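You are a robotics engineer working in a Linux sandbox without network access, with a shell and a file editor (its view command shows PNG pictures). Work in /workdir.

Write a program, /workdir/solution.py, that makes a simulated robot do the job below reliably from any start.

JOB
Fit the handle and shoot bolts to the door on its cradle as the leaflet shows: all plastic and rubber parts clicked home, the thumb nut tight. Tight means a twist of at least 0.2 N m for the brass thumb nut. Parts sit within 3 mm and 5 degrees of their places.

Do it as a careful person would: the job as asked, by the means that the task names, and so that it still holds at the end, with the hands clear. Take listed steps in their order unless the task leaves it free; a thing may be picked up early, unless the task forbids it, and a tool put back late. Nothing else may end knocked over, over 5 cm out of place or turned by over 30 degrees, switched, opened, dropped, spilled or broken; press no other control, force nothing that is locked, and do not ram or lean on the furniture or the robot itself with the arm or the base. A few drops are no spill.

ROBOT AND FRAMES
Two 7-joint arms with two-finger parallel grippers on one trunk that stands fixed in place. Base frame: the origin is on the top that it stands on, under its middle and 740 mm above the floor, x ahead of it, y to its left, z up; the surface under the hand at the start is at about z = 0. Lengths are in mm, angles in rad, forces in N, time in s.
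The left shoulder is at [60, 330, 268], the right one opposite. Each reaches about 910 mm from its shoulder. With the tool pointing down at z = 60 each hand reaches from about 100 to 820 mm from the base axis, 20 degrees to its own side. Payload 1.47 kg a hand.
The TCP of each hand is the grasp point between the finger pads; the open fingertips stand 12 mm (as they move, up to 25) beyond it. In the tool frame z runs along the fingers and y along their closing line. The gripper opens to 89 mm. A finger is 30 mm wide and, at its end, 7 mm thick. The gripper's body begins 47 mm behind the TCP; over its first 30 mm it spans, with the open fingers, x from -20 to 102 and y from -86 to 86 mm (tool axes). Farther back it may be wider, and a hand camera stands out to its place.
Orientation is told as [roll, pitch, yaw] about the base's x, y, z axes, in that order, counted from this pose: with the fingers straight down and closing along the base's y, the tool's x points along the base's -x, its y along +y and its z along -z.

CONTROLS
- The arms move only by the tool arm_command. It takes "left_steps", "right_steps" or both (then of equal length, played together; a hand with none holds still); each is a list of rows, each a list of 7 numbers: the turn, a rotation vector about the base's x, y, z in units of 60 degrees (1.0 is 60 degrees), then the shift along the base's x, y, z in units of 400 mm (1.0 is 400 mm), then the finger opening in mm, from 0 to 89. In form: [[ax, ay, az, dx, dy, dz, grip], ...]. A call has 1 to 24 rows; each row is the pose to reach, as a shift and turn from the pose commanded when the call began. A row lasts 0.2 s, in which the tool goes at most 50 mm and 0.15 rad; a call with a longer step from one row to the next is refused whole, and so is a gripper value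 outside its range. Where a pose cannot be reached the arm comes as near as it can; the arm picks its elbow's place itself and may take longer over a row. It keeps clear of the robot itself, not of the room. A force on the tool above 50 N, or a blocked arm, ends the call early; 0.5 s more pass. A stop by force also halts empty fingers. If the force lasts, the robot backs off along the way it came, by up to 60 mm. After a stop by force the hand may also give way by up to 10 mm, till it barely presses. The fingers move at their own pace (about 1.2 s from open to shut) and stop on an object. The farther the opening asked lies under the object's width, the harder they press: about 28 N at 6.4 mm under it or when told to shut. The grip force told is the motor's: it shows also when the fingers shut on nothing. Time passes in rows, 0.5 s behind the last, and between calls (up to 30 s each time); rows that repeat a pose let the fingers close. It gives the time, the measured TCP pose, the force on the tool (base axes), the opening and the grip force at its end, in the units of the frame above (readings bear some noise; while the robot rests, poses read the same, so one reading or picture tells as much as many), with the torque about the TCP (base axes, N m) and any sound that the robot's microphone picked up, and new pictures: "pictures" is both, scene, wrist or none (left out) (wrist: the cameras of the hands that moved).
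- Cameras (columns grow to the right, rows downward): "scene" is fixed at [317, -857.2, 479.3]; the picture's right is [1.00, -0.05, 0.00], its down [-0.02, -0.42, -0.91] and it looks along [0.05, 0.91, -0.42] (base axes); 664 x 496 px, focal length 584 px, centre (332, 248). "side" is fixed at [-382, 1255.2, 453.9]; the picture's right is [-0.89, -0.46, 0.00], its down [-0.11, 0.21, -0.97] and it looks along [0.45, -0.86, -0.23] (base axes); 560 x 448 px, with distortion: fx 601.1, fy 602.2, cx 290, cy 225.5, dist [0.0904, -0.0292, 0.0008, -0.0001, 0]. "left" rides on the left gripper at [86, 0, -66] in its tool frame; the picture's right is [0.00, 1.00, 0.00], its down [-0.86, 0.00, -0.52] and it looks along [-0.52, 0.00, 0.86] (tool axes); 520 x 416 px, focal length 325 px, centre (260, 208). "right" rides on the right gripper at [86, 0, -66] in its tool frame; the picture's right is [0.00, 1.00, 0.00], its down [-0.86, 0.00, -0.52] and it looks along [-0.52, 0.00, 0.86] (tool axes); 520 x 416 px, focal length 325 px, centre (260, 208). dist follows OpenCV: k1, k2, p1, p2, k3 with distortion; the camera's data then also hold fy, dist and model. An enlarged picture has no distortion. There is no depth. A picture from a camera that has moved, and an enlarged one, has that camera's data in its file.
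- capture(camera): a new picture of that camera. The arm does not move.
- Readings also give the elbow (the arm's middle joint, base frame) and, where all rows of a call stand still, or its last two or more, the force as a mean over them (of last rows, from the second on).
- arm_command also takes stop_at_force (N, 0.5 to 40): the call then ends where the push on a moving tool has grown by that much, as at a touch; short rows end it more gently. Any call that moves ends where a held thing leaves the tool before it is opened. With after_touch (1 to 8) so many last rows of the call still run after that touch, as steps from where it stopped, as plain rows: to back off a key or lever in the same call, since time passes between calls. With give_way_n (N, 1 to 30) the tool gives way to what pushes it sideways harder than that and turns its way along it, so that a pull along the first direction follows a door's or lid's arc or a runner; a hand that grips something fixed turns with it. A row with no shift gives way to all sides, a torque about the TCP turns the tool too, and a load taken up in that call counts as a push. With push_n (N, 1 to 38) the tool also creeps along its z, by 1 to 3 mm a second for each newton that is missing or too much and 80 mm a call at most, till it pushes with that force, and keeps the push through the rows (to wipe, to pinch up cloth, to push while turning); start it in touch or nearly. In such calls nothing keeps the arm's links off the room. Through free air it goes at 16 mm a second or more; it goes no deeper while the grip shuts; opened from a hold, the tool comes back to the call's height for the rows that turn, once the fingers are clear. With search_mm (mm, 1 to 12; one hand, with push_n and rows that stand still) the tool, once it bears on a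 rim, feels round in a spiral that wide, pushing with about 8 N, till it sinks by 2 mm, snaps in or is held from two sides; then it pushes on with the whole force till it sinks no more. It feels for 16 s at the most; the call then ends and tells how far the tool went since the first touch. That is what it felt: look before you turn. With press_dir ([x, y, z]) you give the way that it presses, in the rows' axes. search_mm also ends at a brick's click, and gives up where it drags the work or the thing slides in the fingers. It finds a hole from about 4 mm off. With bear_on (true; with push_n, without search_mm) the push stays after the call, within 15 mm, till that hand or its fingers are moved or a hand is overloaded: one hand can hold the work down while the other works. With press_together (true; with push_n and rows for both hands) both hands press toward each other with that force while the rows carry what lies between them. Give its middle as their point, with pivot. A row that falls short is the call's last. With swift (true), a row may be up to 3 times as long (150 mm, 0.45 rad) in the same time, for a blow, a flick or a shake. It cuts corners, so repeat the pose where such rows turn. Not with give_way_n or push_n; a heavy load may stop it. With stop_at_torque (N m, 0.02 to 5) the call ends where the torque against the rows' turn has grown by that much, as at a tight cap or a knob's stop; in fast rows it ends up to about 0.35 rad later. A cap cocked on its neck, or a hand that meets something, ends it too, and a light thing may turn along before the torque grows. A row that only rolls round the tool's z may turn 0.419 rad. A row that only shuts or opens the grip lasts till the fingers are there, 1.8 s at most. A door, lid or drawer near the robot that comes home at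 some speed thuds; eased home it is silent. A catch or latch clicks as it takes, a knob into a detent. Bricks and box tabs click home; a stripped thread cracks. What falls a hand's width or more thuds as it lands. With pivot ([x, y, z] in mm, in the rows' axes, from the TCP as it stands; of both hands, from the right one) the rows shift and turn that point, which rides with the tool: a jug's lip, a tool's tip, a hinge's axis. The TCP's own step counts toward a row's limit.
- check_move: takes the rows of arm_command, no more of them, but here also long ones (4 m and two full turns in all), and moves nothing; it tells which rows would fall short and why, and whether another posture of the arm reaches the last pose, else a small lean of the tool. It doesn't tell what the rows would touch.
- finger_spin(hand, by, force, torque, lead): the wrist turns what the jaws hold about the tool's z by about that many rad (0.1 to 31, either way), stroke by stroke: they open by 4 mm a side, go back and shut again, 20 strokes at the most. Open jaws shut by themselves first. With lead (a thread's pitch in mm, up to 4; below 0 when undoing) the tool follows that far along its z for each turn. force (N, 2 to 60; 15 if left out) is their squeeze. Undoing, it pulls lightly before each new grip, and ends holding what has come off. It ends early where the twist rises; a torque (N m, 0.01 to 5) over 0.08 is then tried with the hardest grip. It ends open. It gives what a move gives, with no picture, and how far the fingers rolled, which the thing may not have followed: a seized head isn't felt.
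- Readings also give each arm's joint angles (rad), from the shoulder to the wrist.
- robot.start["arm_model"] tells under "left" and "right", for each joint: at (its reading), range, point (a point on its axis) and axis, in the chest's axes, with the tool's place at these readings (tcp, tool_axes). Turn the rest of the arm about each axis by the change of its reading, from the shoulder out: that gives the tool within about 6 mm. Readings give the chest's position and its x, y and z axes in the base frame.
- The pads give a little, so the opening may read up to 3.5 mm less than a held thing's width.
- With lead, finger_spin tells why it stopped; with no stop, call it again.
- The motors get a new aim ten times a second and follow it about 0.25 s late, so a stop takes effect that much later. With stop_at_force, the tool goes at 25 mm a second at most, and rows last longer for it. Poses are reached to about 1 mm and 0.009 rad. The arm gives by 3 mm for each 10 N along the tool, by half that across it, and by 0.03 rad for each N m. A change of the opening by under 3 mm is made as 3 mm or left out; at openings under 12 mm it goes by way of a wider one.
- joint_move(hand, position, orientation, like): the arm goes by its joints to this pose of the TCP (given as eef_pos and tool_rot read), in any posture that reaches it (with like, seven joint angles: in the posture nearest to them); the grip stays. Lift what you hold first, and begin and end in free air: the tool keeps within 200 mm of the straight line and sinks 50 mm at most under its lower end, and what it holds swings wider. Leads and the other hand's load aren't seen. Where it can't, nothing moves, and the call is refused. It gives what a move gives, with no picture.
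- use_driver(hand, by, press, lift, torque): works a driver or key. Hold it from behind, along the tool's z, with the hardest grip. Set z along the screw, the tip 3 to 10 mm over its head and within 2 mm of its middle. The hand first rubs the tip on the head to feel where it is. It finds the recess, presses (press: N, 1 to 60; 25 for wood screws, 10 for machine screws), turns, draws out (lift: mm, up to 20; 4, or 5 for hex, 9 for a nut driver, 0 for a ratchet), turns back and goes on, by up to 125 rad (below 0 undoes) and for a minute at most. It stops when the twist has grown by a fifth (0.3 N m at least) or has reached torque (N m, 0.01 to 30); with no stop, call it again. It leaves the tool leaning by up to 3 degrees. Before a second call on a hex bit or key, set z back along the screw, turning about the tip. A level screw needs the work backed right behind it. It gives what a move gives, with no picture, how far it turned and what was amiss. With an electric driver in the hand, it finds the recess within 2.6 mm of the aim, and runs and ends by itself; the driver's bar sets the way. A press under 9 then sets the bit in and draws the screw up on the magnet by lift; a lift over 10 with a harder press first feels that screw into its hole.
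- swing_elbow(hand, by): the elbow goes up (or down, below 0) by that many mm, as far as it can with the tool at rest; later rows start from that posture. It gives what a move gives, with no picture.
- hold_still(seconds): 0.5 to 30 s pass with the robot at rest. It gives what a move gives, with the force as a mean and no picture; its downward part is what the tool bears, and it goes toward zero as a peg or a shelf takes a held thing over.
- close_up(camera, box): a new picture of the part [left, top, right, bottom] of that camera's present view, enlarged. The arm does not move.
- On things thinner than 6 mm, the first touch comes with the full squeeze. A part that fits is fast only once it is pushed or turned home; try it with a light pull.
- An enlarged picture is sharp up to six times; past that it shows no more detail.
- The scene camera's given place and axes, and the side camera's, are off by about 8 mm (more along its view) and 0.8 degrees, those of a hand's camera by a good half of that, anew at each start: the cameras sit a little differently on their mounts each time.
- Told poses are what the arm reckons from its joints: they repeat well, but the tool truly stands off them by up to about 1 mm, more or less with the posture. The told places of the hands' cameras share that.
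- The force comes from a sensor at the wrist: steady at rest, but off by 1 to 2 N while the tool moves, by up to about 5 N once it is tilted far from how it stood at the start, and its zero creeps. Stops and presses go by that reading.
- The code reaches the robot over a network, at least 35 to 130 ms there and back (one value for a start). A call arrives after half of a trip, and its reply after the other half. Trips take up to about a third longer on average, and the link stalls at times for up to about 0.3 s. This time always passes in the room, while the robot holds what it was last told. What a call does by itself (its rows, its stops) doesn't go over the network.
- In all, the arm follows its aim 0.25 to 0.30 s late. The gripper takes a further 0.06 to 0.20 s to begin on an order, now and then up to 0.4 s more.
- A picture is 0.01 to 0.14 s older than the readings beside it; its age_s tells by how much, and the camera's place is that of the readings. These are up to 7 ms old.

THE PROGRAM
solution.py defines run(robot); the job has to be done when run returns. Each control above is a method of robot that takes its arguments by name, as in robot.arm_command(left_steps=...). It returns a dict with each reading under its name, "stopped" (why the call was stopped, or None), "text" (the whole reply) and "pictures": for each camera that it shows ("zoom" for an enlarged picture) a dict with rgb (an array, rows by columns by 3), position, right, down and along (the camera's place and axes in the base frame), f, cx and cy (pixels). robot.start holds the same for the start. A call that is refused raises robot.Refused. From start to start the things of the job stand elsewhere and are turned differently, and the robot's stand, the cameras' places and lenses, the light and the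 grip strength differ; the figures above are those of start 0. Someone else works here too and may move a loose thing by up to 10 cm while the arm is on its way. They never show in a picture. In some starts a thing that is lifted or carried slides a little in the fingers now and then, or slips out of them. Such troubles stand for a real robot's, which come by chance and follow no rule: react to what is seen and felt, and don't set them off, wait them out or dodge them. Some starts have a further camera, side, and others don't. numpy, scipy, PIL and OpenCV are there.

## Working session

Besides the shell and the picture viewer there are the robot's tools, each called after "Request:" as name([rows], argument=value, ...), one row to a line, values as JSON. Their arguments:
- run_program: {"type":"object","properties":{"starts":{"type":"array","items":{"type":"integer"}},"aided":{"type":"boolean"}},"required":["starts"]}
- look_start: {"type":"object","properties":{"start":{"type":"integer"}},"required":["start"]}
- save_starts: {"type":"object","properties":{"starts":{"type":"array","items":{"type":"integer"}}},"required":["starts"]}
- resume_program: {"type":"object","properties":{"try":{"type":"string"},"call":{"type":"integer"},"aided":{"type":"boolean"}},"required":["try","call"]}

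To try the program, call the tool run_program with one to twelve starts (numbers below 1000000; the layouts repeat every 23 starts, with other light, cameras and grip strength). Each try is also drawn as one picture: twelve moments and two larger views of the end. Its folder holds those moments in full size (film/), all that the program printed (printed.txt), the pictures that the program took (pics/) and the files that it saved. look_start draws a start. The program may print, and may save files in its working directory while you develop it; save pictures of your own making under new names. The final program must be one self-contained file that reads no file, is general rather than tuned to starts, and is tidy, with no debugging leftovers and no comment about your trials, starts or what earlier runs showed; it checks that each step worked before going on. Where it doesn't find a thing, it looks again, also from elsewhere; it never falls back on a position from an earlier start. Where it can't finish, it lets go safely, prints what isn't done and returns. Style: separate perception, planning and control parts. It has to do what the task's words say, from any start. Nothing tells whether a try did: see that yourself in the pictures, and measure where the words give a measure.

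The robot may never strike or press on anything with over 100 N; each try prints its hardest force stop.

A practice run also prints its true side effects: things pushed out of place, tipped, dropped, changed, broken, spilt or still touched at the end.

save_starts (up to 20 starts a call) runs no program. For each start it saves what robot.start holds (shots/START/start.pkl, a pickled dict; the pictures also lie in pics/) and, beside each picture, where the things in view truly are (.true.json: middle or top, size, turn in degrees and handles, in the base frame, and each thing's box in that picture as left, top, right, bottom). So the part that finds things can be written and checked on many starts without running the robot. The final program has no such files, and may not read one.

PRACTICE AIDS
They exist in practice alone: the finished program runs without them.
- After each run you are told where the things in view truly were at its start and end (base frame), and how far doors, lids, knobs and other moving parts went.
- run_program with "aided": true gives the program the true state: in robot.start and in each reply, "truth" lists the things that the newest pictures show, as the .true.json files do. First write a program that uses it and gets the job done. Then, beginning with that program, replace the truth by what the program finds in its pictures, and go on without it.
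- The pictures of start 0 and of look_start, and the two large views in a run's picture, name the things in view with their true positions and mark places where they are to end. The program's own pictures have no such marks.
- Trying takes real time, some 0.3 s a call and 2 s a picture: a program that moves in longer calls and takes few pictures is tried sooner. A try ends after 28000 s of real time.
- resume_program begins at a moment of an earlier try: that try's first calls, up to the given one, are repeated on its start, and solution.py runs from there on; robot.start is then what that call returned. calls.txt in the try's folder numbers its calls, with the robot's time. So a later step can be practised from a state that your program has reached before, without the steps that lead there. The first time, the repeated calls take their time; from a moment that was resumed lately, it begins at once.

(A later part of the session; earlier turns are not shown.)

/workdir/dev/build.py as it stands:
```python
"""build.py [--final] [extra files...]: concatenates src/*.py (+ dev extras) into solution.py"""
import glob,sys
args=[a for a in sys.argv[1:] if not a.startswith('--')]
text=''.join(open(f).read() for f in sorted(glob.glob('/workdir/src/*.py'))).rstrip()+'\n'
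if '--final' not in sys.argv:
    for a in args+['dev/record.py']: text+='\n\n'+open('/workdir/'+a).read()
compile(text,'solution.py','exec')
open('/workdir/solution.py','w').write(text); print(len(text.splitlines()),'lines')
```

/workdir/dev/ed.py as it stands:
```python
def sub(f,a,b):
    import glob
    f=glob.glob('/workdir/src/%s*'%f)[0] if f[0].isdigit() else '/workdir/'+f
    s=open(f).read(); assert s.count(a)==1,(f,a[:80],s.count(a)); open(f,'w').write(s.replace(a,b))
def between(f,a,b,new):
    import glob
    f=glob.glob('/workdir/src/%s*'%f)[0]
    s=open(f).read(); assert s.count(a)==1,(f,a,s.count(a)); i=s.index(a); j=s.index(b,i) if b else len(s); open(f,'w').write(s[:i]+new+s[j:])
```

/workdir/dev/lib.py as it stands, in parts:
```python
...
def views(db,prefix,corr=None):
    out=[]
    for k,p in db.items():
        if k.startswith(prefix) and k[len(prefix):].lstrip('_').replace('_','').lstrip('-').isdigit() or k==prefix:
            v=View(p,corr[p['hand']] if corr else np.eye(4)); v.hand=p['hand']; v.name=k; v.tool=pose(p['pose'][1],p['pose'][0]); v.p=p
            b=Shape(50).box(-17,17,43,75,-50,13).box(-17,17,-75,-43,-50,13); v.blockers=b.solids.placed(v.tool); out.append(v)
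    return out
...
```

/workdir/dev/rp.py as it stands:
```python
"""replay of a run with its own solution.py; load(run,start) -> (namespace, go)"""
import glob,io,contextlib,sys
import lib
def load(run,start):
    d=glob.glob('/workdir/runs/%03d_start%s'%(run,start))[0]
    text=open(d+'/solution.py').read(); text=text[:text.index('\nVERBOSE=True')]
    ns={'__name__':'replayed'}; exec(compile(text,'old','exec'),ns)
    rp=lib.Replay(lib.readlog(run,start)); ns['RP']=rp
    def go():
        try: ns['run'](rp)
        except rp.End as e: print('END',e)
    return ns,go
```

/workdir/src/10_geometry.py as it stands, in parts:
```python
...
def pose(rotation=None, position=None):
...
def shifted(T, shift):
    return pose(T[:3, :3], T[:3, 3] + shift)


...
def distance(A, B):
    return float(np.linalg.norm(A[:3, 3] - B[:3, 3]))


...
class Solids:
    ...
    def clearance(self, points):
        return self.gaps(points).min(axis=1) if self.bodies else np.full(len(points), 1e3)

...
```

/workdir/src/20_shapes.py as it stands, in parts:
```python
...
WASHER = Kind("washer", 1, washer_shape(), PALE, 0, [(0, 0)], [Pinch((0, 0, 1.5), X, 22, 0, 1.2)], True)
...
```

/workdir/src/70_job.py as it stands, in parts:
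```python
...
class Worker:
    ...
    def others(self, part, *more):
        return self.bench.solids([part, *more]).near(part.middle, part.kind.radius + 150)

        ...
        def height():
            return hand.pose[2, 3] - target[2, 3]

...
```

View /tmp/a.png

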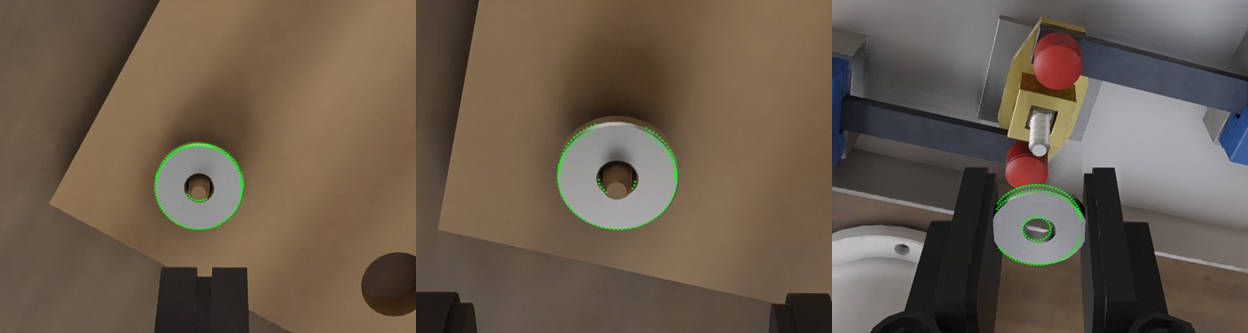

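```bash
cd /workdir/dev && export PYTHONPATH=.:$PYTHONPATH && cat > t_w.py <<'EOF'
import rp,sys,numpy as np,pickle,io,contextlib
ns,go=rp.load(55,133)
old=ns['likeliest']
def lk(kind,poses,views,slack,reaches,others):
    if kind is ns['WASHER']:
        for T in poses:
            f=ns['fit'](kind.shape,T,views,slack,reaches,others)
            P=ns['apply'](f.pose,kind.shape.points)
            print(T[:3,3].round(1),f.pose[:3,3].round(1),'%.2f'%f.score,f.seen,'share %.2f'%ns['outline_share'](kind,f.pose,views[0],others),'sunk %.3f'%np.mean(others.clearance(P)<-1.5),file=sys.stderr)
        print([ (c.mean(axis=0).round(1),c[:,2].max()) for _,c in others.bodies][:12],views[0].eye,file=sys.stderr)
        raise SystemExit
    return old(kind,poses,views,slack,reaches,others)
ns['likeliest']=lk
with contextlib.redirect_stdout(io.StringIO()): go()
EOF
timeout 560 python t_w.py; grep -n "def washer_shape" -A5 ../src/20_shapes.py; grep -n "def level_under" -A16 ../src/10_geometry.py
```

```text
181:def washer_shape():
182-    return Shape(0.8).cylinder(11, 0.3, 2.7).circle(3.4, 2.7).circle(3.4, 0.3)
183-
184-
185-def nut_shape():
186-    return Shape(1.0).cylinder(12.4, 3.3, 12.6).circle(3.25, 12.6).cylinder(7, 0, 3.3, edges="foot").circle(3.25, 0)
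135:    def level_under(self, points):
136-        """The height of the first thing under each point, or of the bench."""
137-        heights = np.zeros(np.shape(points)[:-1])
138-        for planes, corners in self.bodies:
139-            top = body_top(planes, points[..., 0], points[..., 1])
140-            heights = np.maximum(heights, np.where(top <= points[..., 2], top, 0))
141-        return heights
142-
143-    def _spans(self, points, eye, margin):
144-        """Where the line from each point (0) to the eye (1) enters and leaves each body."""
145-        room = self.planes[:, 3] + margin - points @ self.planes[:, :3].T
146-        rate = (eye - points) @ self.planes[:, :3].T
147-        rate[np.abs(rate) < 1e-9] = 1e-9
148-        crossing = room / rate
149-        enter = np.maximum.reduceat(np.where(rate < 0, crossing, 0.0), self.starts, axis=1)
150-        leave = np.minimum.reduceat(np.where(rate > 0, crossing, 1.0), self.starts, axis=1)
151-        return np.maximum(enter, 0), np.minimum(leave, 1)[ 426.4 -657.7   18.6] [ 426.7 -659.    18.6] 0.09 157 share 0.10 sunk 0.040
[ 424.4 -650.8   13.7] [ 424.5 -650.4   13.7] 0.75 153 share 1.00 sunk 0.044
[ 427.2 -657.8   13.7] [ 427.5 -658.2   13.7] 0.10 144 share 0.06 sunk 0.044
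[ 428.6 -650.8   13.7] [ 424.5 -650.4   13.7] 0.75 153 share 1.00 sunk 0.044
[ 425.2 -652.6   20.7] [ 425.5 -652.7   20.7] 0.54 166 share 1.00 sunk 0.000
[ 427.3 -659.6   20.7] [ 426.8 -660.3   20.7] 0.11 161 share 0.07 sunk 0.000
[(array([ 273.2, -375.3,   53. ]), np.float64(53.99869233293356)), (array([ 239.7, -554.5,   65. ]), np.float64(77.99869232707749)), (array([ 278.2, -554.5,   61.1]), np.float64(70.19796470764005)), (array([ 311.7, -554.4,   65. ]), np.float64(77.99780301210558)), (array([ 342.2, -475.3,   57. ]), np.float64(61.99609868307437)), (array([ 337.3, -375.3,   65. ]), np.float64(77.99721052044248)), (array([ 278.2, -515.3,   62.1]), np.float64(70.1975238042807)), (array([ 319.2, -525.3,   59. ]), np.float64(63.99711882261928)), (array([ 273.2, -375.3,    6. ]), np.float64(11.999176502495882)), (array([ 273.2, -552.7,   32. ]), np.float64(51.9990842200716)), (array([ 342.2, -545. ,   55.7]), np.float64(61.99708209793796)), (array([ 329.2, -559.2,   55.7]), np.float64(61.99753624936996))] [ 450.31 -708.53  219.4 ]
```

```bash
cd /workdir/dev && export PYTHONPATH=.:$PYTHONPATH && grep -n "THIN_KINDS =" ../src/20_shapes.py && cat > e63.py <<'EOF'
from ed import sub
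sub('35','''        sunk = np.mean((others.clearance(points) < -1.5) | (points[:, 2] < -3.5))
''','''        sunk = np.mean((others.clearance(points) < -1.5) | (points[:, 2] < -3.5))
        sunk *= 3 if kind is WASHER else 1  # only the rim of its hole can meet its peg
''')
sub('70','''        def sink(to):
''','''        def astray():
            return distance(hand.pose, shifted(target, height() * Z)) > 5

        def sink(to):
''')
sub('70','''            if height() < 1.6 or distance(hand.pose, shifted(target, height() * Z)) > 6:
                break
        return height() < 1.6
''','''            if height() < 1.6 or astray():
                break
        return height() < 1.6 and not astray()
''')
EOF
python e63.py; cd ..; python dev/v.py 55 129 1118 1350 0 | cut -c1-200 | head -30; python dev/v.py 55 129 1129 1150 2 | cut -c1-150 | head -24
```

```text
281:THIN_KINDS = [WASHER, BOLT]
  < journey (inf None None) 0.4s
1121 == make_room buffer@[64.4 -56.3 7.8 y86.6 t90.1] (B[318.9 -126.2 64.0 y-0.0 t0.0] B[319.0 173.8 64.0 y-0.0 t0.0])
  < journey (inf None None) 0.3s
1129 == make_room buffer@[64.3 -55.8 7.8 y86.6 t90.2] (B[318.9 -126.2 64.0 y-0.0 t0.0] B[319.0 173.8 64.0 y-0.0 t0.0])
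1129   < shove (left [59.5 -53.9 45.8 y-93.4 t148.2] [59.9, -3.5, 0.0] True) 6.4s
  < journey (13.57 Grip(r [484.4 -432.9 28.1 y29.7 t125.0] w16/32 room1.7 hold[0.0, 5.5, 4.9]) Grip(r [293.7 -311.8 43.9 y45.0 t145.0] w16/25 room1.2 hold[0.0, 5.5, 4.9] -> [279.4 -326.1 17.9 y-45.0 t
  < journey (3.49 Grip(r [281.0 -328.2 47.8 y135.0 t169.9] w16/32 room6.4 hold[-0.0, 1.8, 8.8]) Grip(r [321.5 -126.2 100.6 y180.0 t170.0] w16/25 room9.6 hold[0.0, 1.8, 8.8] -> [318.9 -126.2 66.5 y90.0
#658 t1236.9 arm_c {'push_n': 13, 'give_way_n': 2} r 322.8,-124.0,106.5 0.0,-0.002,-0.002 F-1.0,-0.7,12.1 g0.0/22  {'heard': 'snap'}
1245   < inspect False 4.9s
1259   < inspect False 2.7s
  < journey (inf None None) 0.3s
1265 == make_room buffer@[64.2 -54.9 7.8 y89.5 t90.2] (B[319.0 173.8 64.0 y-0.0 t0.0])
  < journey (inf None None) 0.3s
1272 == make_room buffer@[64.5 -54.9 7.8 y89.6 t90.3] (B[319.0 173.8 64.0 y-0.0 t0.0])
1272   < shove (left [59.6 -53.3 45.7 y-90.4 t148.2] [60.0, -0.5, 0.0] True) 6.6s
1317   < inspect False 5.2s
  < journey (inf None None) 0.3s
1324 == make_room buffer@[62.1 -56.4 7.9 y89.4 t89.9] (B[319.0 173.8 64.0 y-0.0 t0.0])
  < journey (inf None None) 0.3s
1329 == make_room buffer@[62.0 -56.5 7.9 y89.4 t89.8] (B[319.0 173.8 64.0 y-0.0 t0.0])
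1329   < shove (left [33.2 -74.8 30.2 y-60.0 t154.8] [77.9, 45.0, 0.0] False) 6.1s
#595 t1129.0 arm_c  r 111.7,-69.7,102.9 0.002,-0.353,2.88 F-0.8,-0.3,0.0 g37.8/0
  > pose_from_two Fit([64.4 -55.9 7.9 y86.5 t91.0] s0.83 n446) f196 f197 share (0.96 0.93) misfit 0.3
  < journey (inf None None) 0.3s
1129 == make_room buffer@[64.3 -55.8 7.8 y86.6 t90.2] (B[318.9 -126.2 64.0 y-0.0 t0.0] B[319.0 173.8 64.0 y-0.0 t0.0])
1129 == shove buffer@[64.3 -55.8 7.8 y86.6 t90.2]
1129   < shove (left [59.5 -53.9 45.8 y-93.4 t148.2] [59.9, -3.5, 0.0] True) 6.4s
#597 t1139.0 joint  r 383.5,-170.3,182.5 -0.175,-0.217,2.773 F-0.8,0.1,-0.3 g37.8/0
#598 t1140.9 joint  r 457.9,-521.0,259.3 -0.149,-0.042,2.59 F-0.3,-0.2,0.0 g37.8/0
#599 t1143.5 joint  r 171.3,-823.9,330.0 0.0,0.002,2.362 F-0.8,0.0,-0.2 g37.8/0
#600 t1145.2 arm_c  r 169.0,-825.3,329.9 0.0,0.002,2.353 F-0.7,-0.2,-0.3 g37.8/0
#601 t1147.9 joint  l 497.5,509.1,266.0 0.18,-0.057,2.782 F0.3,-1.2,-0.5 g0.0/22
```

```bash
cd /workdir && awk 'length>120' src/*.py; python dev/build.py --final && head -50 solution.py && grep -n "#" solution.py | grep -v "# ====" | cut -c1-170 && grep -n "open(\|pickle\|imwrite\|truth\|print(" solution.py | cut -c1-150; python -m pyflakes solution.py 2>&1 | head
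```

```text
2889 lines
"""Fits a handle and shoot bolts to a door on its cradle, in the order of the leaflet.

Parts of this file: geometry, shapes of the things, perception, planning, control, the job.
Lengths are in mm, angles in rad; poses are 4x4 matrices in the base frame.
"""
import functools
import itertools
from collections import namedtuple

import cv2
import numpy as np
from scipy.optimize import least_squares
from scipy.spatial.transform import Rotation

# ======================================================================================
# Geometry
# ======================================================================================

PI = np.pi
X, Y, Z = np.eye(3)
TOOL_DOWN = np.diag([-1.0, 1.0, -1.0])


def unit(v):
    v = np.asarray(v, float)
    return v / np.maximum(np.linalg.norm(v, axis=-1, keepdims=True), 1e-9)


def turn(vector):
    """Rotation matrix of a rotation vector."""
    return cv2.Rodrigues(np.asarray(vector, float))[0]


def turn_vector(matrix):
    return Rotation.from_matrix(matrix).as_rotvec()


def pose(rotation=None, position=None):
    T = np.eye(4)
    if rotation is not None:
        T[:3, :3] = rotation
    if position is not None:
        T[:3, 3] = position
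    return T


def at(x=0.0, y=0.0, z=0.0, yaw=0.0):
    return pose(turn(yaw * Z), (x, y, z))


16:# Geometry
174:        self.walls = np.zeros((0, 5))  # points on axes of round walls, with radius and flare
269:# Shapes of the things
271:# The cradle, the door and the kit board have x across the bench and z = 0 at their feet.
272:# A part has z = 0 at the face on which it is seated, with z up as it is fitted.
487:        self.tolerance = 2.3 + 0.02 * self.radius  # how well the pictures tell the place of its far ends
552:TRUNK_PLATE = Shape().box(0, 76, -28, 28, 85, 120).solids  # the fingers can reach under it
597:# Perception
750:            weights *= min(1.0, 60 / len(points))  # the errors along an edge don't average out
779:        if not len(chosen):  # the camera would be inside the shape
949:        sunk *= 3 if kind is WASHER else 1  # only the rim of its hole can meet its peg
1104:        self.views = []  # close views that show the part where it is now
1268:# Planning
1405:HEADROOM = 55.0  # how far above its work a hand comes and goes
1424:            # the pads end a little short of the fingertips
1429:            if kind in THIN_KINDS and tilt % PI == 0:  # upright fingers can go on down to the ground
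1436:                hidden = max(-inverse(poses[-1])[0, 3] - 25, 0)  # the seat should lie on the camera's side
1456:    REGRIP = 4.0  # the cost of setting a part down on its way
1680:        if dragging and not part.kind.folds and abs(axis[2]) < 0.5:  # dragged across its axis, it would only roll
1840:# Control
1853:        self.clicks = self.pops = 0  # the clicks that were heard and have held, and those that came undone
1854:        self.loss = {}  # where the hands stood when a held thing fell
1907:        self.tare = 0.0  # the upward force last read in free air
1908:        self.beyond = []  # poses that the arm would not go to
2041:# The job
2048:SETBACKS = (Trouble, ArithmeticError, LookupError, ValueError, cv2.error)  # after these, a step is tried again
2062:        self.failed = []  # hands and tool poses that led to trouble
2064:        self.load = None  # the hand, the part, its pose in the tool frame and its width
2072:    # ---------------------------------------------------------------- getting about
2105:    # ---------------------------------------------------------------- looking
2257:    # ---------------------------------------------------------------- handling
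2279:        dip = grip.room + 2.5 if kind in THIN_KINDS and grip.room < 2 else 0  # thin parts are taken at the ground
2304:            laden = risen and part.kind is CLIP and hand.force[2] < hand.tare - 1.1  # the crank has come along
2440:            return self.let_go(max(width, hand.gap) + 5)  # the fingers may have shut on something else
2479:                for _ in range(3):  # a part that sticks for a moment is pushed on
2486:            if distance(hand.pose, end) < HEADROOM - 15:  # an arm that can't rise here goes back the way it came
2541:        sight = part.middle - part.views[0].eye  # a single view doesn't tell how far off the part is
2652:    # ---------------------------------------------------------------- the door
2695:        # Aimed at the tab by the spindle: one that met the lever's end would tilt the handle in the fingers.
2813:    # ---------------------------------------------------------------- the steps
2115:                print(trouble)
2154:                print(trouble)
2568:                print(trouble)
2636:        print(f"the thumb nut resists {twist:.2f} N m, {found.pose[2, 3] - seat[2, 3]:.1f} mm above its seat")
2666:                print(trouble)
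2688:                    print(trouble)
2811:                print(trouble)
2874:                print("done:", steps.pop(0)[0])
2876:            print(trouble)
2883:                print(trouble)
2889:    print("NOT DONE: " + "; ".join(undone) if undone else "All steps are done.")
python3.13: No module named pyflakes
```

Request:
run_program(starts=[134,135,136,137,138,139,140,141,142,143,144,145])

```text
start 134: the program ran to its end; ended at 1137 s after 616 calls; force stops 0; side effects: none; picture: runs/056_start134/film.png
truly, at the start (base frame, mm): door handle middle [568.0, 458.0, 43.0], turned -180.0 degrees; loft door panel middle [439.0, 151.0, 13.0], turned -88.0 degrees; bolt crank middle [206.0, 462.0, 8.0], turned 8.0 degrees; shoot bolt middle [398.0, 447.0, 19.0], turned -7.0 degrees; shoot bolt middle [393.0, 401.0, 19.0], turned -7.0 degrees; spindle washer middle [453.0, -151.0, 23.0], turned -89.0 degrees; spindle bush middle [416.0, -95.0, 7.0], turned -88.0 degrees; push-on clip middle [302.0, 13.0, 18.0], turned -8.0 degrees; door buffer middle [150.0, -117.0, 8.0], turned 161.0 degrees; push-on clip middle [419.0, -331.0, 6.0], turned -83.0 degrees; door buffer middle [495.0, -69.0, 8.0], turned 89.0 degrees; bolt guide middle [164.0, 126.0, 7.0], turned 158.0 degrees; bolt guide middle [531.0, -255.0, 7.0], turned 160.0 degrees; bolt guide middle [90.0, 87.0, 7.0], turned 31.0 degrees; bolt guide middle [46.0, -92.0, 7.0], turned 162.0 degrees; brass thumb nut middle [309.0, -325.0, 7.0], turned 170.0 degrees
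truly, at the end (base frame, mm): door handle middle [260.0, 94.0, 55.0], turned -90.0 degrees; loft door panel middle [278.0, 125.0, 65.0], turned -90.0 degrees; bolt crank middle [260.0, 125.0, 74.0], turned -90.0 degrees; shoot bolt middle [240.0, 220.0, 72.0], turned 90.0 degrees; shoot bolt middle [280.0, 30.0, 72.0], turned -90.0 degrees; spindle washer middle [260.0, 125.0, 83.0], turned -15.0 degrees; spindle bush middle [260.0, 125.0, 60.0], turned -130.0 degrees; push-on clip middle [240.0, 125.0, 80.0], turned 68.0 degrees; door buffer middle [321.0, 275.0, 69.0], turned -150.0 degrees; push-on clip middle [280.0, 125.0, 80.0], turned -8.0 degrees; door buffer middle [320.0, -25.0, 69.0], turned 19.0 degrees; bolt guide middle [279.0, -15.0, 73.0], turned -91.0 degrees; bolt guide middle [240.0, 265.0, 73.0], turned -90.0 degrees; bolt guide middle [240.0, 195.0, 73.0], turned -90.0 degrees; bolt guide middle [280.0, 55.0, 73.0], turned -90.0 degrees; brass thumb nut middle [260.0, 125.0, 91.0], turned 92.0 degrees
done: look at the bench
done: put the handle into its nest
done: lay the door on the cradle
done: click the bush home
done: put the crank on the spindle
done: put the shoot bolts on their pins
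done: click the clips home
done: click the bolt guides home
done: put the washer on
the thumb nut resists 0.27 N m, -0.2 mm above its seat
done: tighten the thumb nut
done: click the buffers home
done: see all parts in their places
All steps are done.

start 135: the program ran to its end; ended at 1190 s after 682 calls; force stops 0; side effects: none; picture: runs/056_start135/film.png
truly, at the start (base frame, mm): door handle middle [555.0, 456.0, 43.0], turned 71.0 degrees; loft door panel middle [399.0, 107.0, 13.0], turned -90.0 degrees; bolt crank middle [279.0, 448.0, 8.0], turned -89.0 degrees; shoot bolt middle [271.0, 373.0, 19.0], turned -1.0 degrees; shoot bolt middle [270.0, 327.0, 19.0], turned -1.0 degrees; spindle washer middle [360.0, -186.0, 23.0], turned -90.0 degrees; push-on clip middle [18.0, -204.0, 6.0], turned -174.0 degrees; door buffer middle [519.0, -253.0, 8.0], turned -161.0 degrees; push-on clip middle [61.0, -190.0, 6.0], turned -91.0 degrees; door buffer middle [258.0, -341.0, 12.0], turned -109.0 degrees; bolt guide middle [374.0, -111.0, 7.0], turned -110.0 degrees; bolt guide middle [587.0, -194.0, 7.0], turned -36.0 degrees; bolt guide middle [467.0, -212.0, 7.0], turned 77.0 degrees; bolt guide middle [96.0, 98.0, 7.0], turned -28.0 degrees; brass thumb nut middle [110.0, -127.0, 7.0], turned 77.0 degrees; board of door fittings middle [270.0, -240.0, 14.0], turned -90.0 degrees
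truly, at the end (base frame, mm): door handle middle [210.0, 43.0, 55.0], turned -90.0 degrees; loft door panel middle [228.0, 75.0, 65.0], turned -90.0 degrees; bolt crank middle [210.0, 75.0, 74.0], turned -90.0 degrees; shoot bolt middle [189.0, 170.0, 72.0], turned 90.0 degrees; shoot bolt middle [230.0, -19.0, 72.0], turned -90.0 degrees; spindle washer middle [210.0, 75.0, 83.0], turned -90.0 degrees; push-on clip middle [230.0, 75.0, 80.0], turned 155.0 degrees; door buffer middle [270.0, 225.0, 69.0], turned -142.0 degrees; push-on clip middle [190.0, 75.0, 80.0], turned -133.0 degrees; door buffer middle [271.0, -75.0, 69.0], turned 161.0 degrees; bolt guide middle [189.0, 215.0, 73.0], turned 90.0 degrees; bolt guide middle [230.0, 5.0, 73.0], turned 90.0 degrees; bolt guide middle [190.0, 145.0, 73.0], turned 90.0 degrees; bolt guide middle [230.0, -65.0, 73.0], turned 91.0 degrees; brass thumb nut middle [210.0, 75.0, 91.0], turned 29.0 degrees; round die middle [193.0, 656.0, 39.0], turned -90.0 degrees
done: look at the bench
done: put the handle into its nest
done: lay the door on the cradle
done: click the bush home
done: put the crank on the spindle
done: put the shoot bolts on their pins
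done: click the clips home
done: click the bolt guides home
done: put the washer on
the thumb nut resists 0.26 N m, -0.3 mm above its seat
done: tighten the thumb nut
done: click the buffers home
done: see all parts in their places
All steps are done.

start 136: the program ran to its end; ended at 1163 s after 630 calls; force stops 0; side effects: none; picture: runs/056_start136/film.png
truly, at the start (base frame, mm): door handle middle [600.0, 68.0, 43.0], turned 168.0 degrees; loft door panel middle [445.0, -172.0, 13.0], turned -91.0 degrees; bolt crank middle [144.0, 9.0, 8.0], turned -178.0 degrees; shoot bolt middle [325.0, 111.0, 19.0], turned -6.0 degrees; shoot bolt middle [320.0, 65.0, 19.0], turned -6.0 degrees; spindle washer middle [410.0, -436.0, 23.0], turned -90.0 degrees; spindle bush middle [250.0, -636.0, 7.0], turned 139.0 degrees; push-on clip middle [158.0, -411.0, 6.0], turned 127.0 degrees; door buffer middle [150.0, -575.0, 8.0], turned 138.0 degrees; push-on clip middle [480.0, -392.0, 6.0], turned -174.0 degrees; door buffer middle [199.0, -637.0, 8.0], turned 0.0 degrees; bolt guide middle [505.0, -519.0, 7.0], turned -6.0 degrees; bolt guide middle [169.0, -310.0, 7.0], turned -26.0 degrees; bolt guide middle [497.0, -454.0, 7.0], turned 90.0 degrees; bolt guide middle [105.0, -519.0, 7.0], turned -22.0 degrees; brass thumb nut middle [365.0, -644.0, 7.0], turned 154.0 degrees
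truly, at the end (base frame, mm): door handle middle [260.0, -206.0, 55.0], turned -90.0 degrees; loft door panel middle [279.0, -175.0, 65.0], turned -90.0 degrees; bolt crank middle [260.0, -175.0, 74.0], turned 90.0 degrees; shoot bolt middle [240.0, -80.0, 72.0], turned 90.0 degrees; shoot bolt middle [280.0, -270.0, 72.0], turned -90.0 degrees; spindle washer middle [260.0, -175.0, 83.0], turned -30.0 degrees; spindle bush middle [260.0, -175.0, 59.0], turned 131.0 degrees; push-on clip middle [240.0, -175.0, 80.0], turned 175.0 degrees; door buffer middle [321.0, -325.0, 69.0], turned 150.0 degrees; push-on clip middle [280.0, -175.0, 80.0], turned -99.0 degrees; door buffer middle [321.0, -25.0, 69.0], turned -176.0 degrees; bolt guide middle [280.0, -315.0, 73.0], turned -90.0 degrees; bolt guide middle [240.0, -105.0, 73.0], turned 90.0 degrees; bolt guide middle [280.0, -245.0, 73.0], turned -90.0 degrees; bolt guide middle [240.0, -35.0, 73.0], turned 90.0 degrees; brass thumb nut middle [260.0, -175.0, 91.0], turned -148.0 degrees
done: look at the bench
done: put the handle into its nest
done: lay the door on the cradle
done: click the bush home
done: put the crank on the spindle
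done: put the shoot bolts on their pins
done: click the clips home
done: click the bolt guides home
done: put the washer on
the thumb nut resists 0.25 N m, 0.4 mm above its seat
done: tighten the thumb nut
done: click the buffers home
done: see all parts in their places
All steps are done.

start 137: the program ran to its end; ended at 1443 s after 805 calls; force stops 0; side effects: none; picture: runs/056_start137/film.png
truly, at the start (base frame, mm): door handle middle [584.0, 332.0, 43.0], turned 97.0 degrees; loft door panel middle [435.0, 48.0, 13.0], turned -90.0 degrees; bolt crank middle [318.0, 400.0, 8.0], turned -61.0 degrees; shoot bolt middle [292.0, 326.0, 19.0], turned 1.0 degrees; shoot bolt middle [293.0, 280.0, 19.0], turned 1.0 degrees; spindle washer middle [410.0, -236.0, 23.0], turned -90.0 degrees; spindle bush middle [515.0, -309.0, 7.0], turned -55.0 degrees; push-on clip middle [216.0, 0.0, 18.0], turned -82.0 degrees; door buffer middle [280.0, -422.0, 8.0], turned 109.0 degrees; push-on clip middle [434.0, -177.0, 6.0], turned 123.0 degrees; door buffer middle [212.0, -442.0, 8.0], turned 10.0 degrees; bolt guide middle [512.0, -378.0, 7.0], turned 127.0 degrees; bolt guide middle [168.0, -426.0, 7.0], turned -9.0 degrees; bolt guide middle [153.0, -96.0, 7.0], turned -107.0 degrees; bolt guide middle [501.0, -243.0, 7.0], turned -92.0 degrees; brass thumb nut middle [276.0, -227.0, 21.0], turned -155.0 degrees
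truly, at the end (base frame, mm): door handle middle [260.0, -6.0, 55.0], turned -90.0 degrees; loft door panel middle [279.0, 26.0, 65.0], turned -90.0 degrees; bolt crank middle [260.0, 26.0, 74.0], turned -90.0 degrees; shoot bolt middle [240.0, 120.0, 72.0], turned 90.0 degrees; shoot bolt middle [281.0, -69.0, 72.0], turned -90.0 degrees; spindle washer middle [260.0, 26.0, 83.0], turned -15.0 degrees; spindle bush middle [260.0, 26.0, 60.0], turned -76.0 degrees; push-on clip middle [240.0, 26.0, 80.0], turned -108.0 degrees; door buffer middle [320.0, 176.0, 69.0], turned 18.0 degrees; push-on clip middle [280.0, 26.0, 80.0], turned 123.0 degrees; door buffer middle [322.0, -124.0, 69.0], turned -22.0 degrees; bolt guide middle [280.0, -44.0, 73.0], turned -90.0 degrees; bolt guide middle [240.0, 95.0, 73.0], turned -90.0 degrees; bolt guide middle [280.0, -114.0, 73.0], turned -90.0 degrees; bolt guide middle [239.0, 165.0, 73.0], turned -91.0 degrees; brass thumb nut middle [260.0, 25.0, 91.0], turned 135.0 degrees
done: look at the bench
the left arm was stopped: stopped (left hand): the held thing left the tool; the commanded pose is now the measured one
done: put the handle into its nest
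done: lay the door on the cradle
done: click the bush home
done: put the crank on the spindle
done: put the shoot bolts on their pins
done: click the clips home
done: click the bolt guides home
done: put the washer on
the left arm was stopped: stopped (left hand): the held thing left the tool; the commanded pose is now the measured one
the thumb nut resists 0.25 N m, -0.2 mm above its seat
done: tighten the thumb nut
done: click the buffers home
done: see all parts in their places
All steps are done.

start 138: the program ran to its end; ended at 1222 s after 694 calls; force stops 0; side effects: none; picture: runs/056_start138/film.png
truly, at the start (base frame, mm): door handle middle [325.0, 511.0, 43.0], turned 21.0 degrees; loft door panel middle [448.0, 110.0, 13.0], turned -90.0 degrees; bolt crank middle [226.0, 416.0, 8.0], turned -103.0 degrees; shoot bolt middle [394.0, 435.0, 19.0], turned 0.0 degrees; shoot bolt middle [394.0, 389.0, 19.0], turned 0.0 degrees; spindle washer middle [394.0, -122.0, 23.0], turned -90.0 degrees; spindle bush middle [458.0, -162.0, 7.0], turned 166.0 degrees; push-on clip middle [297.0, -106.0, 20.0], turned 164.0 degrees; door buffer middle [116.0, 16.0, 8.0], turned 140.0 degrees; push-on clip middle [294.0, -357.0, 6.0], turned -27.0 degrees; door buffer middle [616.0, -235.0, 8.0], turned 57.0 degrees; bolt guide middle [224.0, -319.0, 7.0], turned -156.0 degrees; bolt guide middle [81.0, -98.0, 7.0], turned -98.0 degrees; bolt guide middle [424.0, -320.0, 7.0], turned -133.0 degrees; bolt guide middle [382.0, -269.0, 7.0], turned -118.0 degrees; brass thumb nut middle [457.0, -234.0, 7.0], turned 94.0 degrees
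truly, at the end (base frame, mm): door handle middle [260.0, 94.0, 55.0], turned -90.0 degrees; loft door panel middle [279.0, 125.0, 65.0], turned -90.0 degrees; bolt crank middle [260.0, 125.0, 74.0], turned 88.0 degrees; shoot bolt middle [240.0, 220.0, 72.0], turned 90.0 degrees; shoot bolt middle [280.0, 30.0, 72.0], turned -90.0 degrees; spindle washer middle [260.0, 125.0, 83.0], turned -48.0 degrees; spindle bush middle [260.0, 125.0, 60.0], turned 165.0 degrees; push-on clip middle [280.0, 124.0, 80.0], turned -109.0 degrees; door buffer middle [321.0, -25.0, 69.0], turned -168.0 degrees; push-on clip middle [240.0, 126.0, 80.0], turned 2.0 degrees; door buffer middle [321.0, 275.0, 69.0], turned -136.0 degrees; bolt guide middle [280.0, 55.0, 73.0], turned -90.0 degrees; bolt guide middle [240.0, 195.0, 73.0], turned 90.0 degrees; bolt guide middle [280.0, -15.0, 73.0], turned -90.0 degrees; bolt guide middle [240.0, 265.0, 73.0], turned 89.0 degrees; brass thumb nut middle [260.0, 125.0, 91.0], turned 93.0 degrees
done: look at the bench
the left hand did not get there: stopped in row 2 (left hand): the held thing left the tool; the commanded pose is now the measured one
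done: put the handle into its nest
done: lay the door on the cradle
done: click the bush home
done: put the crank on the spindle
done: put the shoot bolts on their pins
done: click the clips home
the fingers did not shut on the bolt guide as they should
done: click the bolt guides home
done: put the washer on
the thumb nut resists 0.26 N m, 0.0 mm above its seat
done: tighten the thumb nut
done: click the buffers home
done: see all parts in their places
All steps are done.

start 139: the program ran to its end; ended at 1294 s after 756 calls; force stops 0; side effects: none; picture: runs/056_start139/film.png
truly, at the start (base frame, mm): door handle middle [381.0, 114.0, 43.0], turned 117.0 degrees; loft door panel middle [445.0, -166.0, 13.0], turned -89.0 degrees; bolt crank middle [297.0, 222.0, 8.0], turned -99.0 degrees; shoot bolt middle [187.0, 131.0, 19.0], turned 20.0 degrees; shoot bolt middle [203.0, 88.0, 19.0], turned 20.0 degrees; spindle washer middle [410.0, -436.0, 23.0], turned -90.0 degrees; spindle bush middle [177.0, -627.0, 7.0], turned 162.0 degrees; push-on clip middle [502.0, -420.0, 6.0], turned 119.0 degrees; door buffer middle [104.0, -541.0, 8.0], turned 37.0 degrees; push-on clip middle [470.0, -384.0, 6.0], turned 123.0 degrees; door buffer middle [160.0, -541.0, 8.0], turned -117.0 degrees; bolt guide middle [143.0, -156.0, 7.0], turned 171.0 degrees; bolt guide middle [339.0, -395.0, 7.0], turned 78.0 degrees; bolt guide middle [168.0, -372.0, 7.0], turned -162.0 degrees; bolt guide middle [463.0, -571.0, 7.0], turned -167.0 degrees; brass thumb nut middle [529.0, -506.0, 7.0], turned 156.0 degrees
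truly, at the end (base frame, mm): door handle middle [260.0, -206.0, 55.0], turned -90.0 degrees; loft door panel middle [279.0, -174.0, 65.0], turned -90.0 degrees; bolt crank middle [260.0, -174.0, 74.0], turned -92.0 degrees; shoot bolt middle [239.0, -79.0, 72.0], turned 90.0 degrees; shoot bolt middle [281.0, -269.0, 72.0], turned -90.0 degrees; spindle washer middle [260.0, -174.0, 83.0], turned 14.0 degrees; spindle bush middle [260.0, -174.0, 60.0], turned -167.0 degrees; push-on clip middle [240.0, -174.0, 80.0], turned 165.0 degrees; door buffer middle [320.0, -24.0, 69.0], turned 175.0 degrees; push-on clip middle [280.0, -175.0, 80.0], turned -164.0 degrees; door buffer middle [322.0, -324.0, 69.0], turned -25.0 degrees; bolt guide middle [239.0, -35.0, 73.0], turned 90.0 degrees; bolt guide middle [281.0, -314.0, 73.0], turned -90.0 degrees; bolt guide middle [280.0, -244.0, 73.0], turned 91.0 degrees; bolt guide middle [240.0, -105.0, 73.0], turned 90.0 degrees; brass thumb nut middle [260.0, -175.0, 91.0], turned -119.0 degrees
done: look at the bench
done: put the handle into its nest
done: lay the door on the cradle
done: click the bush home
done: put the crank on the spindle
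done: put the shoot bolts on their pins
done: click the clips home
done: click the bolt guides home
done: put the washer on
the thumb nut resists 0.31 N m, 0.4 mm above its seat
done: tighten the thumb nut
done: click the buffers home
done: see all parts in their places
All steps are done.

start 140: the program ran to its end; ended at 1277 s after 748 calls; force stops 0; side effects: none; picture: runs/056_start140/film.png
truly, at the start (base frame, mm): door handle middle [543.0, 363.0, 43.0], turned -163.0 degrees; loft door panel middle [444.0, 34.0, 13.0], turned -91.0 degrees; bolt crank middle [129.0, 45.0, 8.0], turned -171.0 degrees; shoot bolt middle [283.0, 308.0, 19.0], turned -1.0 degrees; shoot bolt middle [282.0, 262.0, 19.0], turned -1.0 degrees; spindle washer middle [432.0, -238.0, 23.0], turned -93.0 degrees; spindle bush middle [508.0, -320.0, 7.0], turned -103.0 degrees; push-on clip middle [172.0, -275.0, 6.0], turned -169.0 degrees; door buffer middle [577.0, -259.0, 8.0], turned 154.0 degrees; push-on clip middle [326.0, -457.0, 6.0], turned -100.0 degrees; door buffer middle [154.0, -100.0, 8.0], turned -167.0 degrees; bolt guide middle [101.0, -63.0, 7.0], turned 167.0 degrees; bolt guide middle [426.0, -459.0, 7.0], turned 70.0 degrees; bolt guide middle [104.0, -144.0, 7.0], turned 97.0 degrees; bolt guide middle [179.0, -5.0, 7.0], turned -12.0 degrees; brass thumb nut middle [502.0, -258.0, 7.0], turned 110.0 degrees
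truly, at the end (base frame, mm): door handle middle [260.0, -6.0, 55.0], turned -90.0 degrees; loft door panel middle [279.0, 25.0, 65.0], turned -90.0 degrees; bolt crank middle [260.0, 25.0, 74.0], turned 88.0 degrees; shoot bolt middle [240.0, 120.0, 72.0], turned 90.0 degrees; shoot bolt middle [281.0, -70.0, 72.0], turned -90.0 degrees; spindle washer middle [260.0, 25.0, 83.0], turned -6.0 degrees; spindle bush middle [260.0, 25.0, 60.0], turned -61.0 degrees; push-on clip middle [280.0, 24.0, 80.0], turned 158.0 degrees; door buffer middle [321.0, -125.0, 69.0], turned 48.0 degrees; push-on clip middle [240.0, 26.0, 80.0], turned 19.0 degrees; door buffer middle [321.0, 175.0, 69.0], turned 177.0 degrees; bolt guide middle [240.0, 95.0, 73.0], turned -90.0 degrees; bolt guide middle [240.0, 165.0, 73.0], turned -90.0 degrees; bolt guide middle [280.0, -45.0, 73.0], turned 90.0 degrees; bolt guide middle [280.0, -115.0, 73.0], turned 90.0 degrees; brass thumb nut middle [260.0, 25.0, 91.0], turned 143.0 degrees
done: look at the bench
done: put the handle into its nest
done: lay the door on the cradle
done: click the bush home
done: put the crank on the spindle
there is no free way for the right hand
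done: put the shoot bolts on their pins
done: click the clips home
done: click the bolt guides home
done: put the washer on
the thumb nut resists 0.25 N m, 0.2 mm above its seat
done: tighten the thumb nut
done: click the buffers home
done: see all parts in their places
All steps are done.

start 141: the program ran to its end; ended at 1358 s after 807 calls; force stops 0; side effects: none; picture: runs/056_start141/film.png
truly, at the start (base frame, mm): door handle middle [541.0, 484.0, 43.0], turned -56.0 degrees; loft door panel middle [445.0, 77.0, 13.0], turned -92.0 degrees; bolt crank middle [557.0, 379.0, 8.0], turned 17.0 degrees; shoot bolt middle [253.0, 424.0, 19.0], turned -8.0 degrees; shoot bolt middle [246.0, 378.0, 19.0], turned -8.0 degrees; spindle washer middle [432.0, -169.0, 23.0], turned -90.0 degrees; spindle bush middle [275.0, -384.0, 7.0], turned 129.0 degrees; push-on clip middle [289.0, -271.0, 20.0], turned -27.0 degrees; door buffer middle [411.0, -363.0, 8.0], turned 159.0 degrees; push-on clip middle [175.0, -301.0, 6.0], turned -57.0 degrees; door buffer middle [257.0, -334.0, 8.0], turned 80.0 degrees; bolt guide middle [557.0, -189.0, 7.0], turned 117.0 degrees; bolt guide middle [131.0, 121.0, 7.0], turned -99.0 degrees; bolt guide middle [112.0, -7.0, 7.0], turned -156.0 degrees; bolt guide middle [573.0, -238.0, 7.0], turned 92.0 degrees; brass thumb nut middle [140.0, -107.0, 7.0], turned 164.0 degrees
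truly, at the end (base frame, mm): door handle middle [260.0, 44.0, 55.0], turned -90.0 degrees; loft door panel middle [279.0, 75.0, 65.0], turned -90.0 degrees; bolt crank middle [261.0, 75.0, 74.0], turned -91.0 degrees; shoot bolt middle [280.0, -19.0, 72.0], turned -90.0 degrees; shoot bolt middle [241.0, 170.0, 72.0], turned 90.0 degrees; spindle washer middle [260.0, 75.0, 83.0], turned -114.0 degrees; spindle bush middle [261.0, 75.0, 60.0], turned -142.0 degrees; push-on clip middle [281.0, 75.0, 80.0], turned 46.0 degrees; door buffer middle [322.0, -75.0, 69.0], turned -5.0 degrees; push-on clip middle [241.0, 76.0, 80.0], turned -85.0 degrees; door buffer middle [322.0, 225.0, 69.0], turned -145.0 degrees; bolt guide middle [281.0, 5.0, 73.0], turned -90.0 degrees; bolt guide middle [281.0, -65.0, 73.0], turned 90.0 degrees; bolt guide middle [241.0, 215.0, 73.0], turned -89.0 degrees; bolt guide middle [241.0, 145.0, 73.0], turned 90.0 degrees; brass thumb nut middle [260.0, 75.0, 91.0], turned -76.0 degrees
done: look at the bench
done: put the handle into its nest
done: lay the door on the cradle
done: click the bush home
done: put the crank on the spindle
done: put the shoot bolts on their pins
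done: click the clips home
the fingers did not shut on the bolt guide as they should
done: click the bolt guides home
done: put the washer on
the right arm was stopped: stopped (right hand): the held thing left the tool; the commanded pose is now the measured one
the thumb nut resists 0.31 N m, 0.4 mm above its seat
done: tighten the thumb nut
done: click the buffers home
done: see all parts in their places
All steps are done.

start 142: the program ran to its end; ended at 1337 s after 816 calls; force stops 0; side effects: none; picture: runs/056_start142/film.png
truly, at the start (base frame, mm): door handle middle [465.0, -91.0, 43.0], turned -101.0 degrees; loft door panel middle [446.0, -357.0, 13.0], turned -89.0 degrees; bolt crank middle [132.0, -224.0, 8.0], turned -165.0 degrees; shoot bolt middle [310.0, -28.0, 19.0], turned 6.0 degrees; shoot bolt middle [315.0, -74.0, 19.0], turned 6.0 degrees; spindle washer middle [410.0, -636.0, 23.0], turned -90.0 degrees; spindle bush middle [525.0, -764.0, 7.0], turned -118.0 degrees; push-on clip middle [162.0, -697.0, 6.0], turned 87.0 degrees; door buffer middle [100.0, -764.0, 8.0], turned 108.0 degrees; push-on clip middle [483.0, -602.0, 6.0], turned -141.0 degrees; door buffer middle [357.0, -589.0, 8.0], turned -173.0 degrees; bolt guide middle [333.0, -826.0, 7.0], turned -52.0 degrees; bolt guide middle [414.0, -596.0, 7.0], turned 65.0 degrees; bolt guide middle [79.0, -598.0, 7.0], turned -136.0 degrees; bolt guide middle [20.0, -491.0, 7.0], turned -101.0 degrees; brass thumb nut middle [291.0, -521.0, 19.0], turned 144.0 degrees
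truly, at the end (base frame, mm): door handle middle [260.0, -406.0, 55.0], turned -90.0 degrees; loft door panel middle [279.0, -374.0, 65.0], turned -90.0 degrees; bolt crank middle [260.0, -375.0, 74.0], turned 90.0 degrees; shoot bolt middle [241.0, -280.0, 72.0], turned 90.0 degrees; shoot bolt middle [281.0, -470.0, 72.0], turned -90.0 degrees; spindle washer middle [260.0, -375.0, 83.0], turned -2.0 degrees; spindle bush middle [260.0, -375.0, 59.0], turned -152.0 degrees; push-on clip middle [240.0, -374.0, 80.0], turned 116.0 degrees; door buffer middle [322.0, -524.0, 69.0], turned -164.0 degrees; push-on clip middle [280.0, -375.0, 80.0], turned -67.0 degrees; door buffer middle [321.0, -224.0, 69.0], turned 146.0 degrees; bolt guide middle [281.0, -514.0, 73.0], turned -89.0 degrees; bolt guide middle [240.0, -235.0, 73.0], turned -90.0 degrees; bolt guide middle [281.0, -444.0, 73.0], turned -90.0 degrees; bolt guide middle [240.0, -305.0, 73.0], turned -90.0 degrees; brass thumb nut middle [260.0, -375.0, 91.0], turned 38.0 degrees
done: look at the bench
done: put the handle into its nest
the door slipped or met something on its way
done: lay the door on the cradle
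the fingers did not shut on the bush as they should
done: click the bush home
done: put the crank on the spindle
done: put the shoot bolts on their pins
done: click the clips home
the right arm was stopped: stopped (right hand): the held thing left the tool; the commanded pose is now the measured one
done: click the bolt guides home
done: put the washer on
the thumb nut resists 0.30 N m, 0.0 mm above its seat
done: tighten the thumb nut
the fingers met something on their way to the buffer
done: click the buffers home
done: see all parts in their places
All steps are done.

start 143: the program ran to its end; ended at 1344 s after 832 calls; force stops 0; side effects: none; picture: runs/056_start143/film.png
truly, at the start (base frame, mm): door handle middle [468.0, -45.0, 43.0], turned 94.0 degrees; loft door panel middle [454.0, -348.0, 13.0], turned -92.0 degrees; bolt crank middle [68.0, -101.0, 8.0], turned 112.0 degrees; shoot bolt middle [267.0, -66.0, 19.0], turned -1.0 degrees; shoot bolt middle [266.0, -112.0, 19.0], turned -1.0 degrees; spindle washer middle [410.0, -636.0, 23.0], turned -90.0 degrees; spindle bush middle [135.0, -667.0, 7.0], turned -103.0 degrees; push-on clip middle [430.0, -807.0, 6.0], turned 95.0 degrees; door buffer middle [166.0, -534.0, 8.0], turned 46.0 degrees; push-on clip middle [452.0, -566.0, 6.0], turned -116.0 degrees; door buffer middle [531.0, -685.0, 8.0], turned 160.0 degrees; bolt guide middle [59.0, -490.0, 7.0], turned -139.0 degrees; bolt guide middle [49.0, -600.0, 7.0], turned -142.0 degrees; bolt guide middle [120.0, -468.0, 7.0], turned -7.0 degrees; bolt guide middle [35.0, -691.0, 7.0], turned -4.0 degrees; brass thumb nut middle [315.0, -474.0, 19.0], turned -119.0 degrees
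truly, at the end (base frame, mm): door handle middle [260.0, -407.0, 55.0], turned -90.0 degrees; loft door panel middle [279.0, -375.0, 65.0], turned -90.0 degrees; bolt crank middle [261.0, -375.0, 74.0], turned 89.0 degrees; shoot bolt middle [241.0, -281.0, 72.0], turned 90.0 degrees; shoot bolt middle [281.0, -470.0, 72.0], turned -90.0 degrees; spindle washer middle [260.0, -375.0, 83.0], turned -31.0 degrees; spindle bush middle [261.0, -375.0, 59.0], turned -58.0 degrees; push-on clip middle [281.0, -375.0, 80.0], turned 34.0 degrees; door buffer middle [321.0, -225.0, 69.0], turned -11.0 degrees; push-on clip middle [241.0, -375.0, 80.0], turned -177.0 degrees; door buffer middle [322.0, -525.0, 69.0], turned -41.0 degrees; bolt guide middle [240.0, -235.0, 73.0], turned 91.0 degrees; bolt guide middle [281.0, -445.0, 73.0], turned -90.0 degrees; bolt guide middle [241.0, -305.0, 73.0], turned -90.0 degrees; bolt guide middle [281.0, -515.0, 73.0], turned -90.0 degrees; brass thumb nut middle [260.0, -375.0, 91.0], turned -152.0 degrees
done: look at the bench
the fingers don't hold the handle as they should
done: put the handle into its nest
done: lay the door on the cradle
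done: click the bush home
done: put the crank on the spindle
done: put the shoot bolts on their pins
done: click the clips home
done: click the bolt guides home
done: put the washer on
the thumb nut resists 0.27 N m, -0.2 mm above its seat
done: tighten the thumb nut
the right arm was stopped: stopped (right hand): the held thing left the tool; the commanded pose is now the measured one
the fingers don't hold the buffer as they should
done: click the buffers home
done: see all parts in their places
All steps are done.

start 144: the program ran to its end; ended at 1250 s after 698 calls; force stops 0; side effects: none; picture: runs/056_start144/film.png
truly, at the start (base frame, mm): door handle middle [486.0, 272.0, 43.0], turned 116.0 degrees; loft door panel middle [449.0, 23.0, 13.0], turned -89.0 degrees; bolt crank middle [124.0, 235.0, 8.0], turned 40.0 degrees; shoot bolt middle [315.0, 317.0, 19.0], turned -4.0 degrees; shoot bolt middle [311.0, 272.0, 19.0], turned -4.0 degrees; spindle washer middle [393.0, -234.0, 23.0], turned -91.0 degrees; spindle bush middle [176.0, 51.0, 7.0], turned -125.0 degrees; push-on clip middle [237.0, 50.0, 18.0], turned -94.0 degrees; door buffer middle [491.0, -195.0, 8.0], turned -67.0 degrees; push-on clip middle [582.0, -336.0, 6.0], turned 1.0 degrees; door buffer middle [117.0, -173.0, 8.0], turned 110.0 degrees; bolt guide middle [364.0, -456.0, 7.0], turned 118.0 degrees; bolt guide middle [514.0, -341.0, 7.0], turned 56.0 degrees; bolt guide middle [175.0, -91.0, 10.0], turned 163.0 degrees; bolt guide middle [224.0, -452.0, 7.0], turned -160.0 degrees; brass thumb nut middle [279.0, -233.0, 21.0], turned 134.0 degrees
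truly, at the end (base frame, mm): door handle middle [260.0, -6.0, 55.0], turned -90.0 degrees; loft door panel middle [278.0, 25.0, 65.0], turned -90.0 degrees; bolt crank middle [260.0, 25.0, 74.0], turned 92.0 degrees; shoot bolt middle [240.0, 119.0, 72.0], turned 90.0 degrees; shoot bolt middle [280.0, -68.0, 72.0], turned -90.0 degrees; spindle washer middle [260.0, 25.0, 83.0], turned -46.0 degrees; spindle bush middle [260.0, 25.0, 60.0], turned 146.0 degrees; push-on clip middle [240.0, 25.0, 80.0], turned -63.0 degrees; door buffer middle [320.0, 176.0, 69.0], turned -172.0 degrees; push-on clip middle [280.0, 26.0, 80.0], turned 121.0 degrees; door buffer middle [321.0, -124.0, 69.0], turned -31.0 degrees; bolt guide middle [239.0, 165.0, 73.0], turned -90.0 degrees; bolt guide middle [280.0, -45.0, 73.0], turned 90.0 degrees; bolt guide middle [280.0, -115.0, 73.0], turned -90.0 degrees; bolt guide middle [240.0, 95.0, 73.0], turned -91.0 degrees; brass thumb nut middle [260.0, 25.0, 91.0], turned 176.0 degrees
done: look at the bench
done: put the handle into its nest
done: lay the door on the cradle
done: click the bush home
done: put the crank on the spindle
the fingers did not shut on the shoot bolt as they should
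done: put the shoot bolts on their pins
done: click the clips home
done: click the bolt guides home
done: put the washer on
the thumb nut resists 0.32 N m, 0.1 mm above its seat
done: tighten the thumb nut
done: click the buffers home
done: see all parts in their places
All steps are done.

start 145: the program ran to its end; ended at 1191 s after 673 calls; force stops 0; side effects: none; picture: runs/056_start145/film.png
truly, at the start (base frame, mm): door handle middle [503.0, 552.0, 43.0], turned 94.0 degrees; loft door panel middle [444.0, 142.0, 13.0], turned -89.0 degrees; bolt crank middle [608.0, 404.0, 8.0], turned -130.0 degrees; shoot bolt middle [334.0, 446.0, 19.0], turned 17.0 degrees; shoot bolt middle [347.0, 402.0, 19.0], turned 17.0 degrees; spindle washer middle [410.0, -136.0, 23.0], turned -90.0 degrees; spindle bush middle [266.0, -297.0, 7.0], turned 130.0 degrees; push-on clip middle [195.0, -297.0, 6.0], turned -156.0 degrees; door buffer middle [243.0, -362.0, 8.0], turned -139.0 degrees; push-on clip middle [478.0, -141.0, 6.0], turned 36.0 degrees; door buffer middle [244.0, -88.0, 12.0], turned 90.0 degrees; bolt guide middle [521.0, -193.0, 7.0], turned 112.0 degrees; bolt guide middle [411.0, -318.0, 7.0], turned -63.0 degrees; bolt guide middle [357.0, -119.0, 17.0], turned -13.0 degrees; bolt guide middle [100.0, -213.0, 7.0], turned -169.0 degrees; brass thumb nut middle [309.0, -246.0, 21.0], turned -122.0 degrees
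truly, at the end (base frame, mm): door handle middle [260.0, 94.0, 55.0], turned -90.0 degrees; loft door panel middle [279.0, 125.0, 65.0], turned -90.0 degrees; bolt crank middle [260.0, 125.0, 74.0], turned 91.0 degrees; shoot bolt middle [241.0, 219.0, 72.0], turned 90.0 degrees; shoot bolt middle [280.0, 31.0, 72.0], turned -90.0 degrees; spindle washer middle [260.0, 126.0, 83.0], turned -1.0 degrees; spindle bush middle [260.0, 125.0, 60.0], turned 101.0 degrees; push-on clip middle [280.0, 125.0, 80.0], turned -170.0 degrees; door buffer middle [321.0, -25.0, 69.0], turned 7.0 degrees; push-on clip middle [240.0, 125.0, 80.0], turned 66.0 degrees; door buffer middle [321.0, 275.0, 69.0], turned 42.0 degrees; bolt guide middle [240.0, 265.0, 73.0], turned 89.0 degrees; bolt guide middle [240.0, 195.0, 73.0], turned 90.0 degrees; bolt guide middle [280.0, 55.0, 73.0], turned -91.0 degrees; bolt guide middle [280.0, -15.0, 73.0], turned 90.0 degrees; brass thumb nut middle [260.0, 125.0, 91.0], turned -81.0 degrees
done: look at the bench
done: put the handle into its nest
done: lay the door on the cradle
done: click the bush home
done: put the crank on the spindle
the fingers did not shut on the shoot bolt as they should
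done: put the shoot bolts on their pins
done: click the clips home
done: click the bolt guides home
done: put the washer on
the thumb nut resists 0.30 N m, -0.3 mm above its seat
done: tighten the thumb nut
done: click the buffers home
done: see all parts in their places
All steps are done.
```

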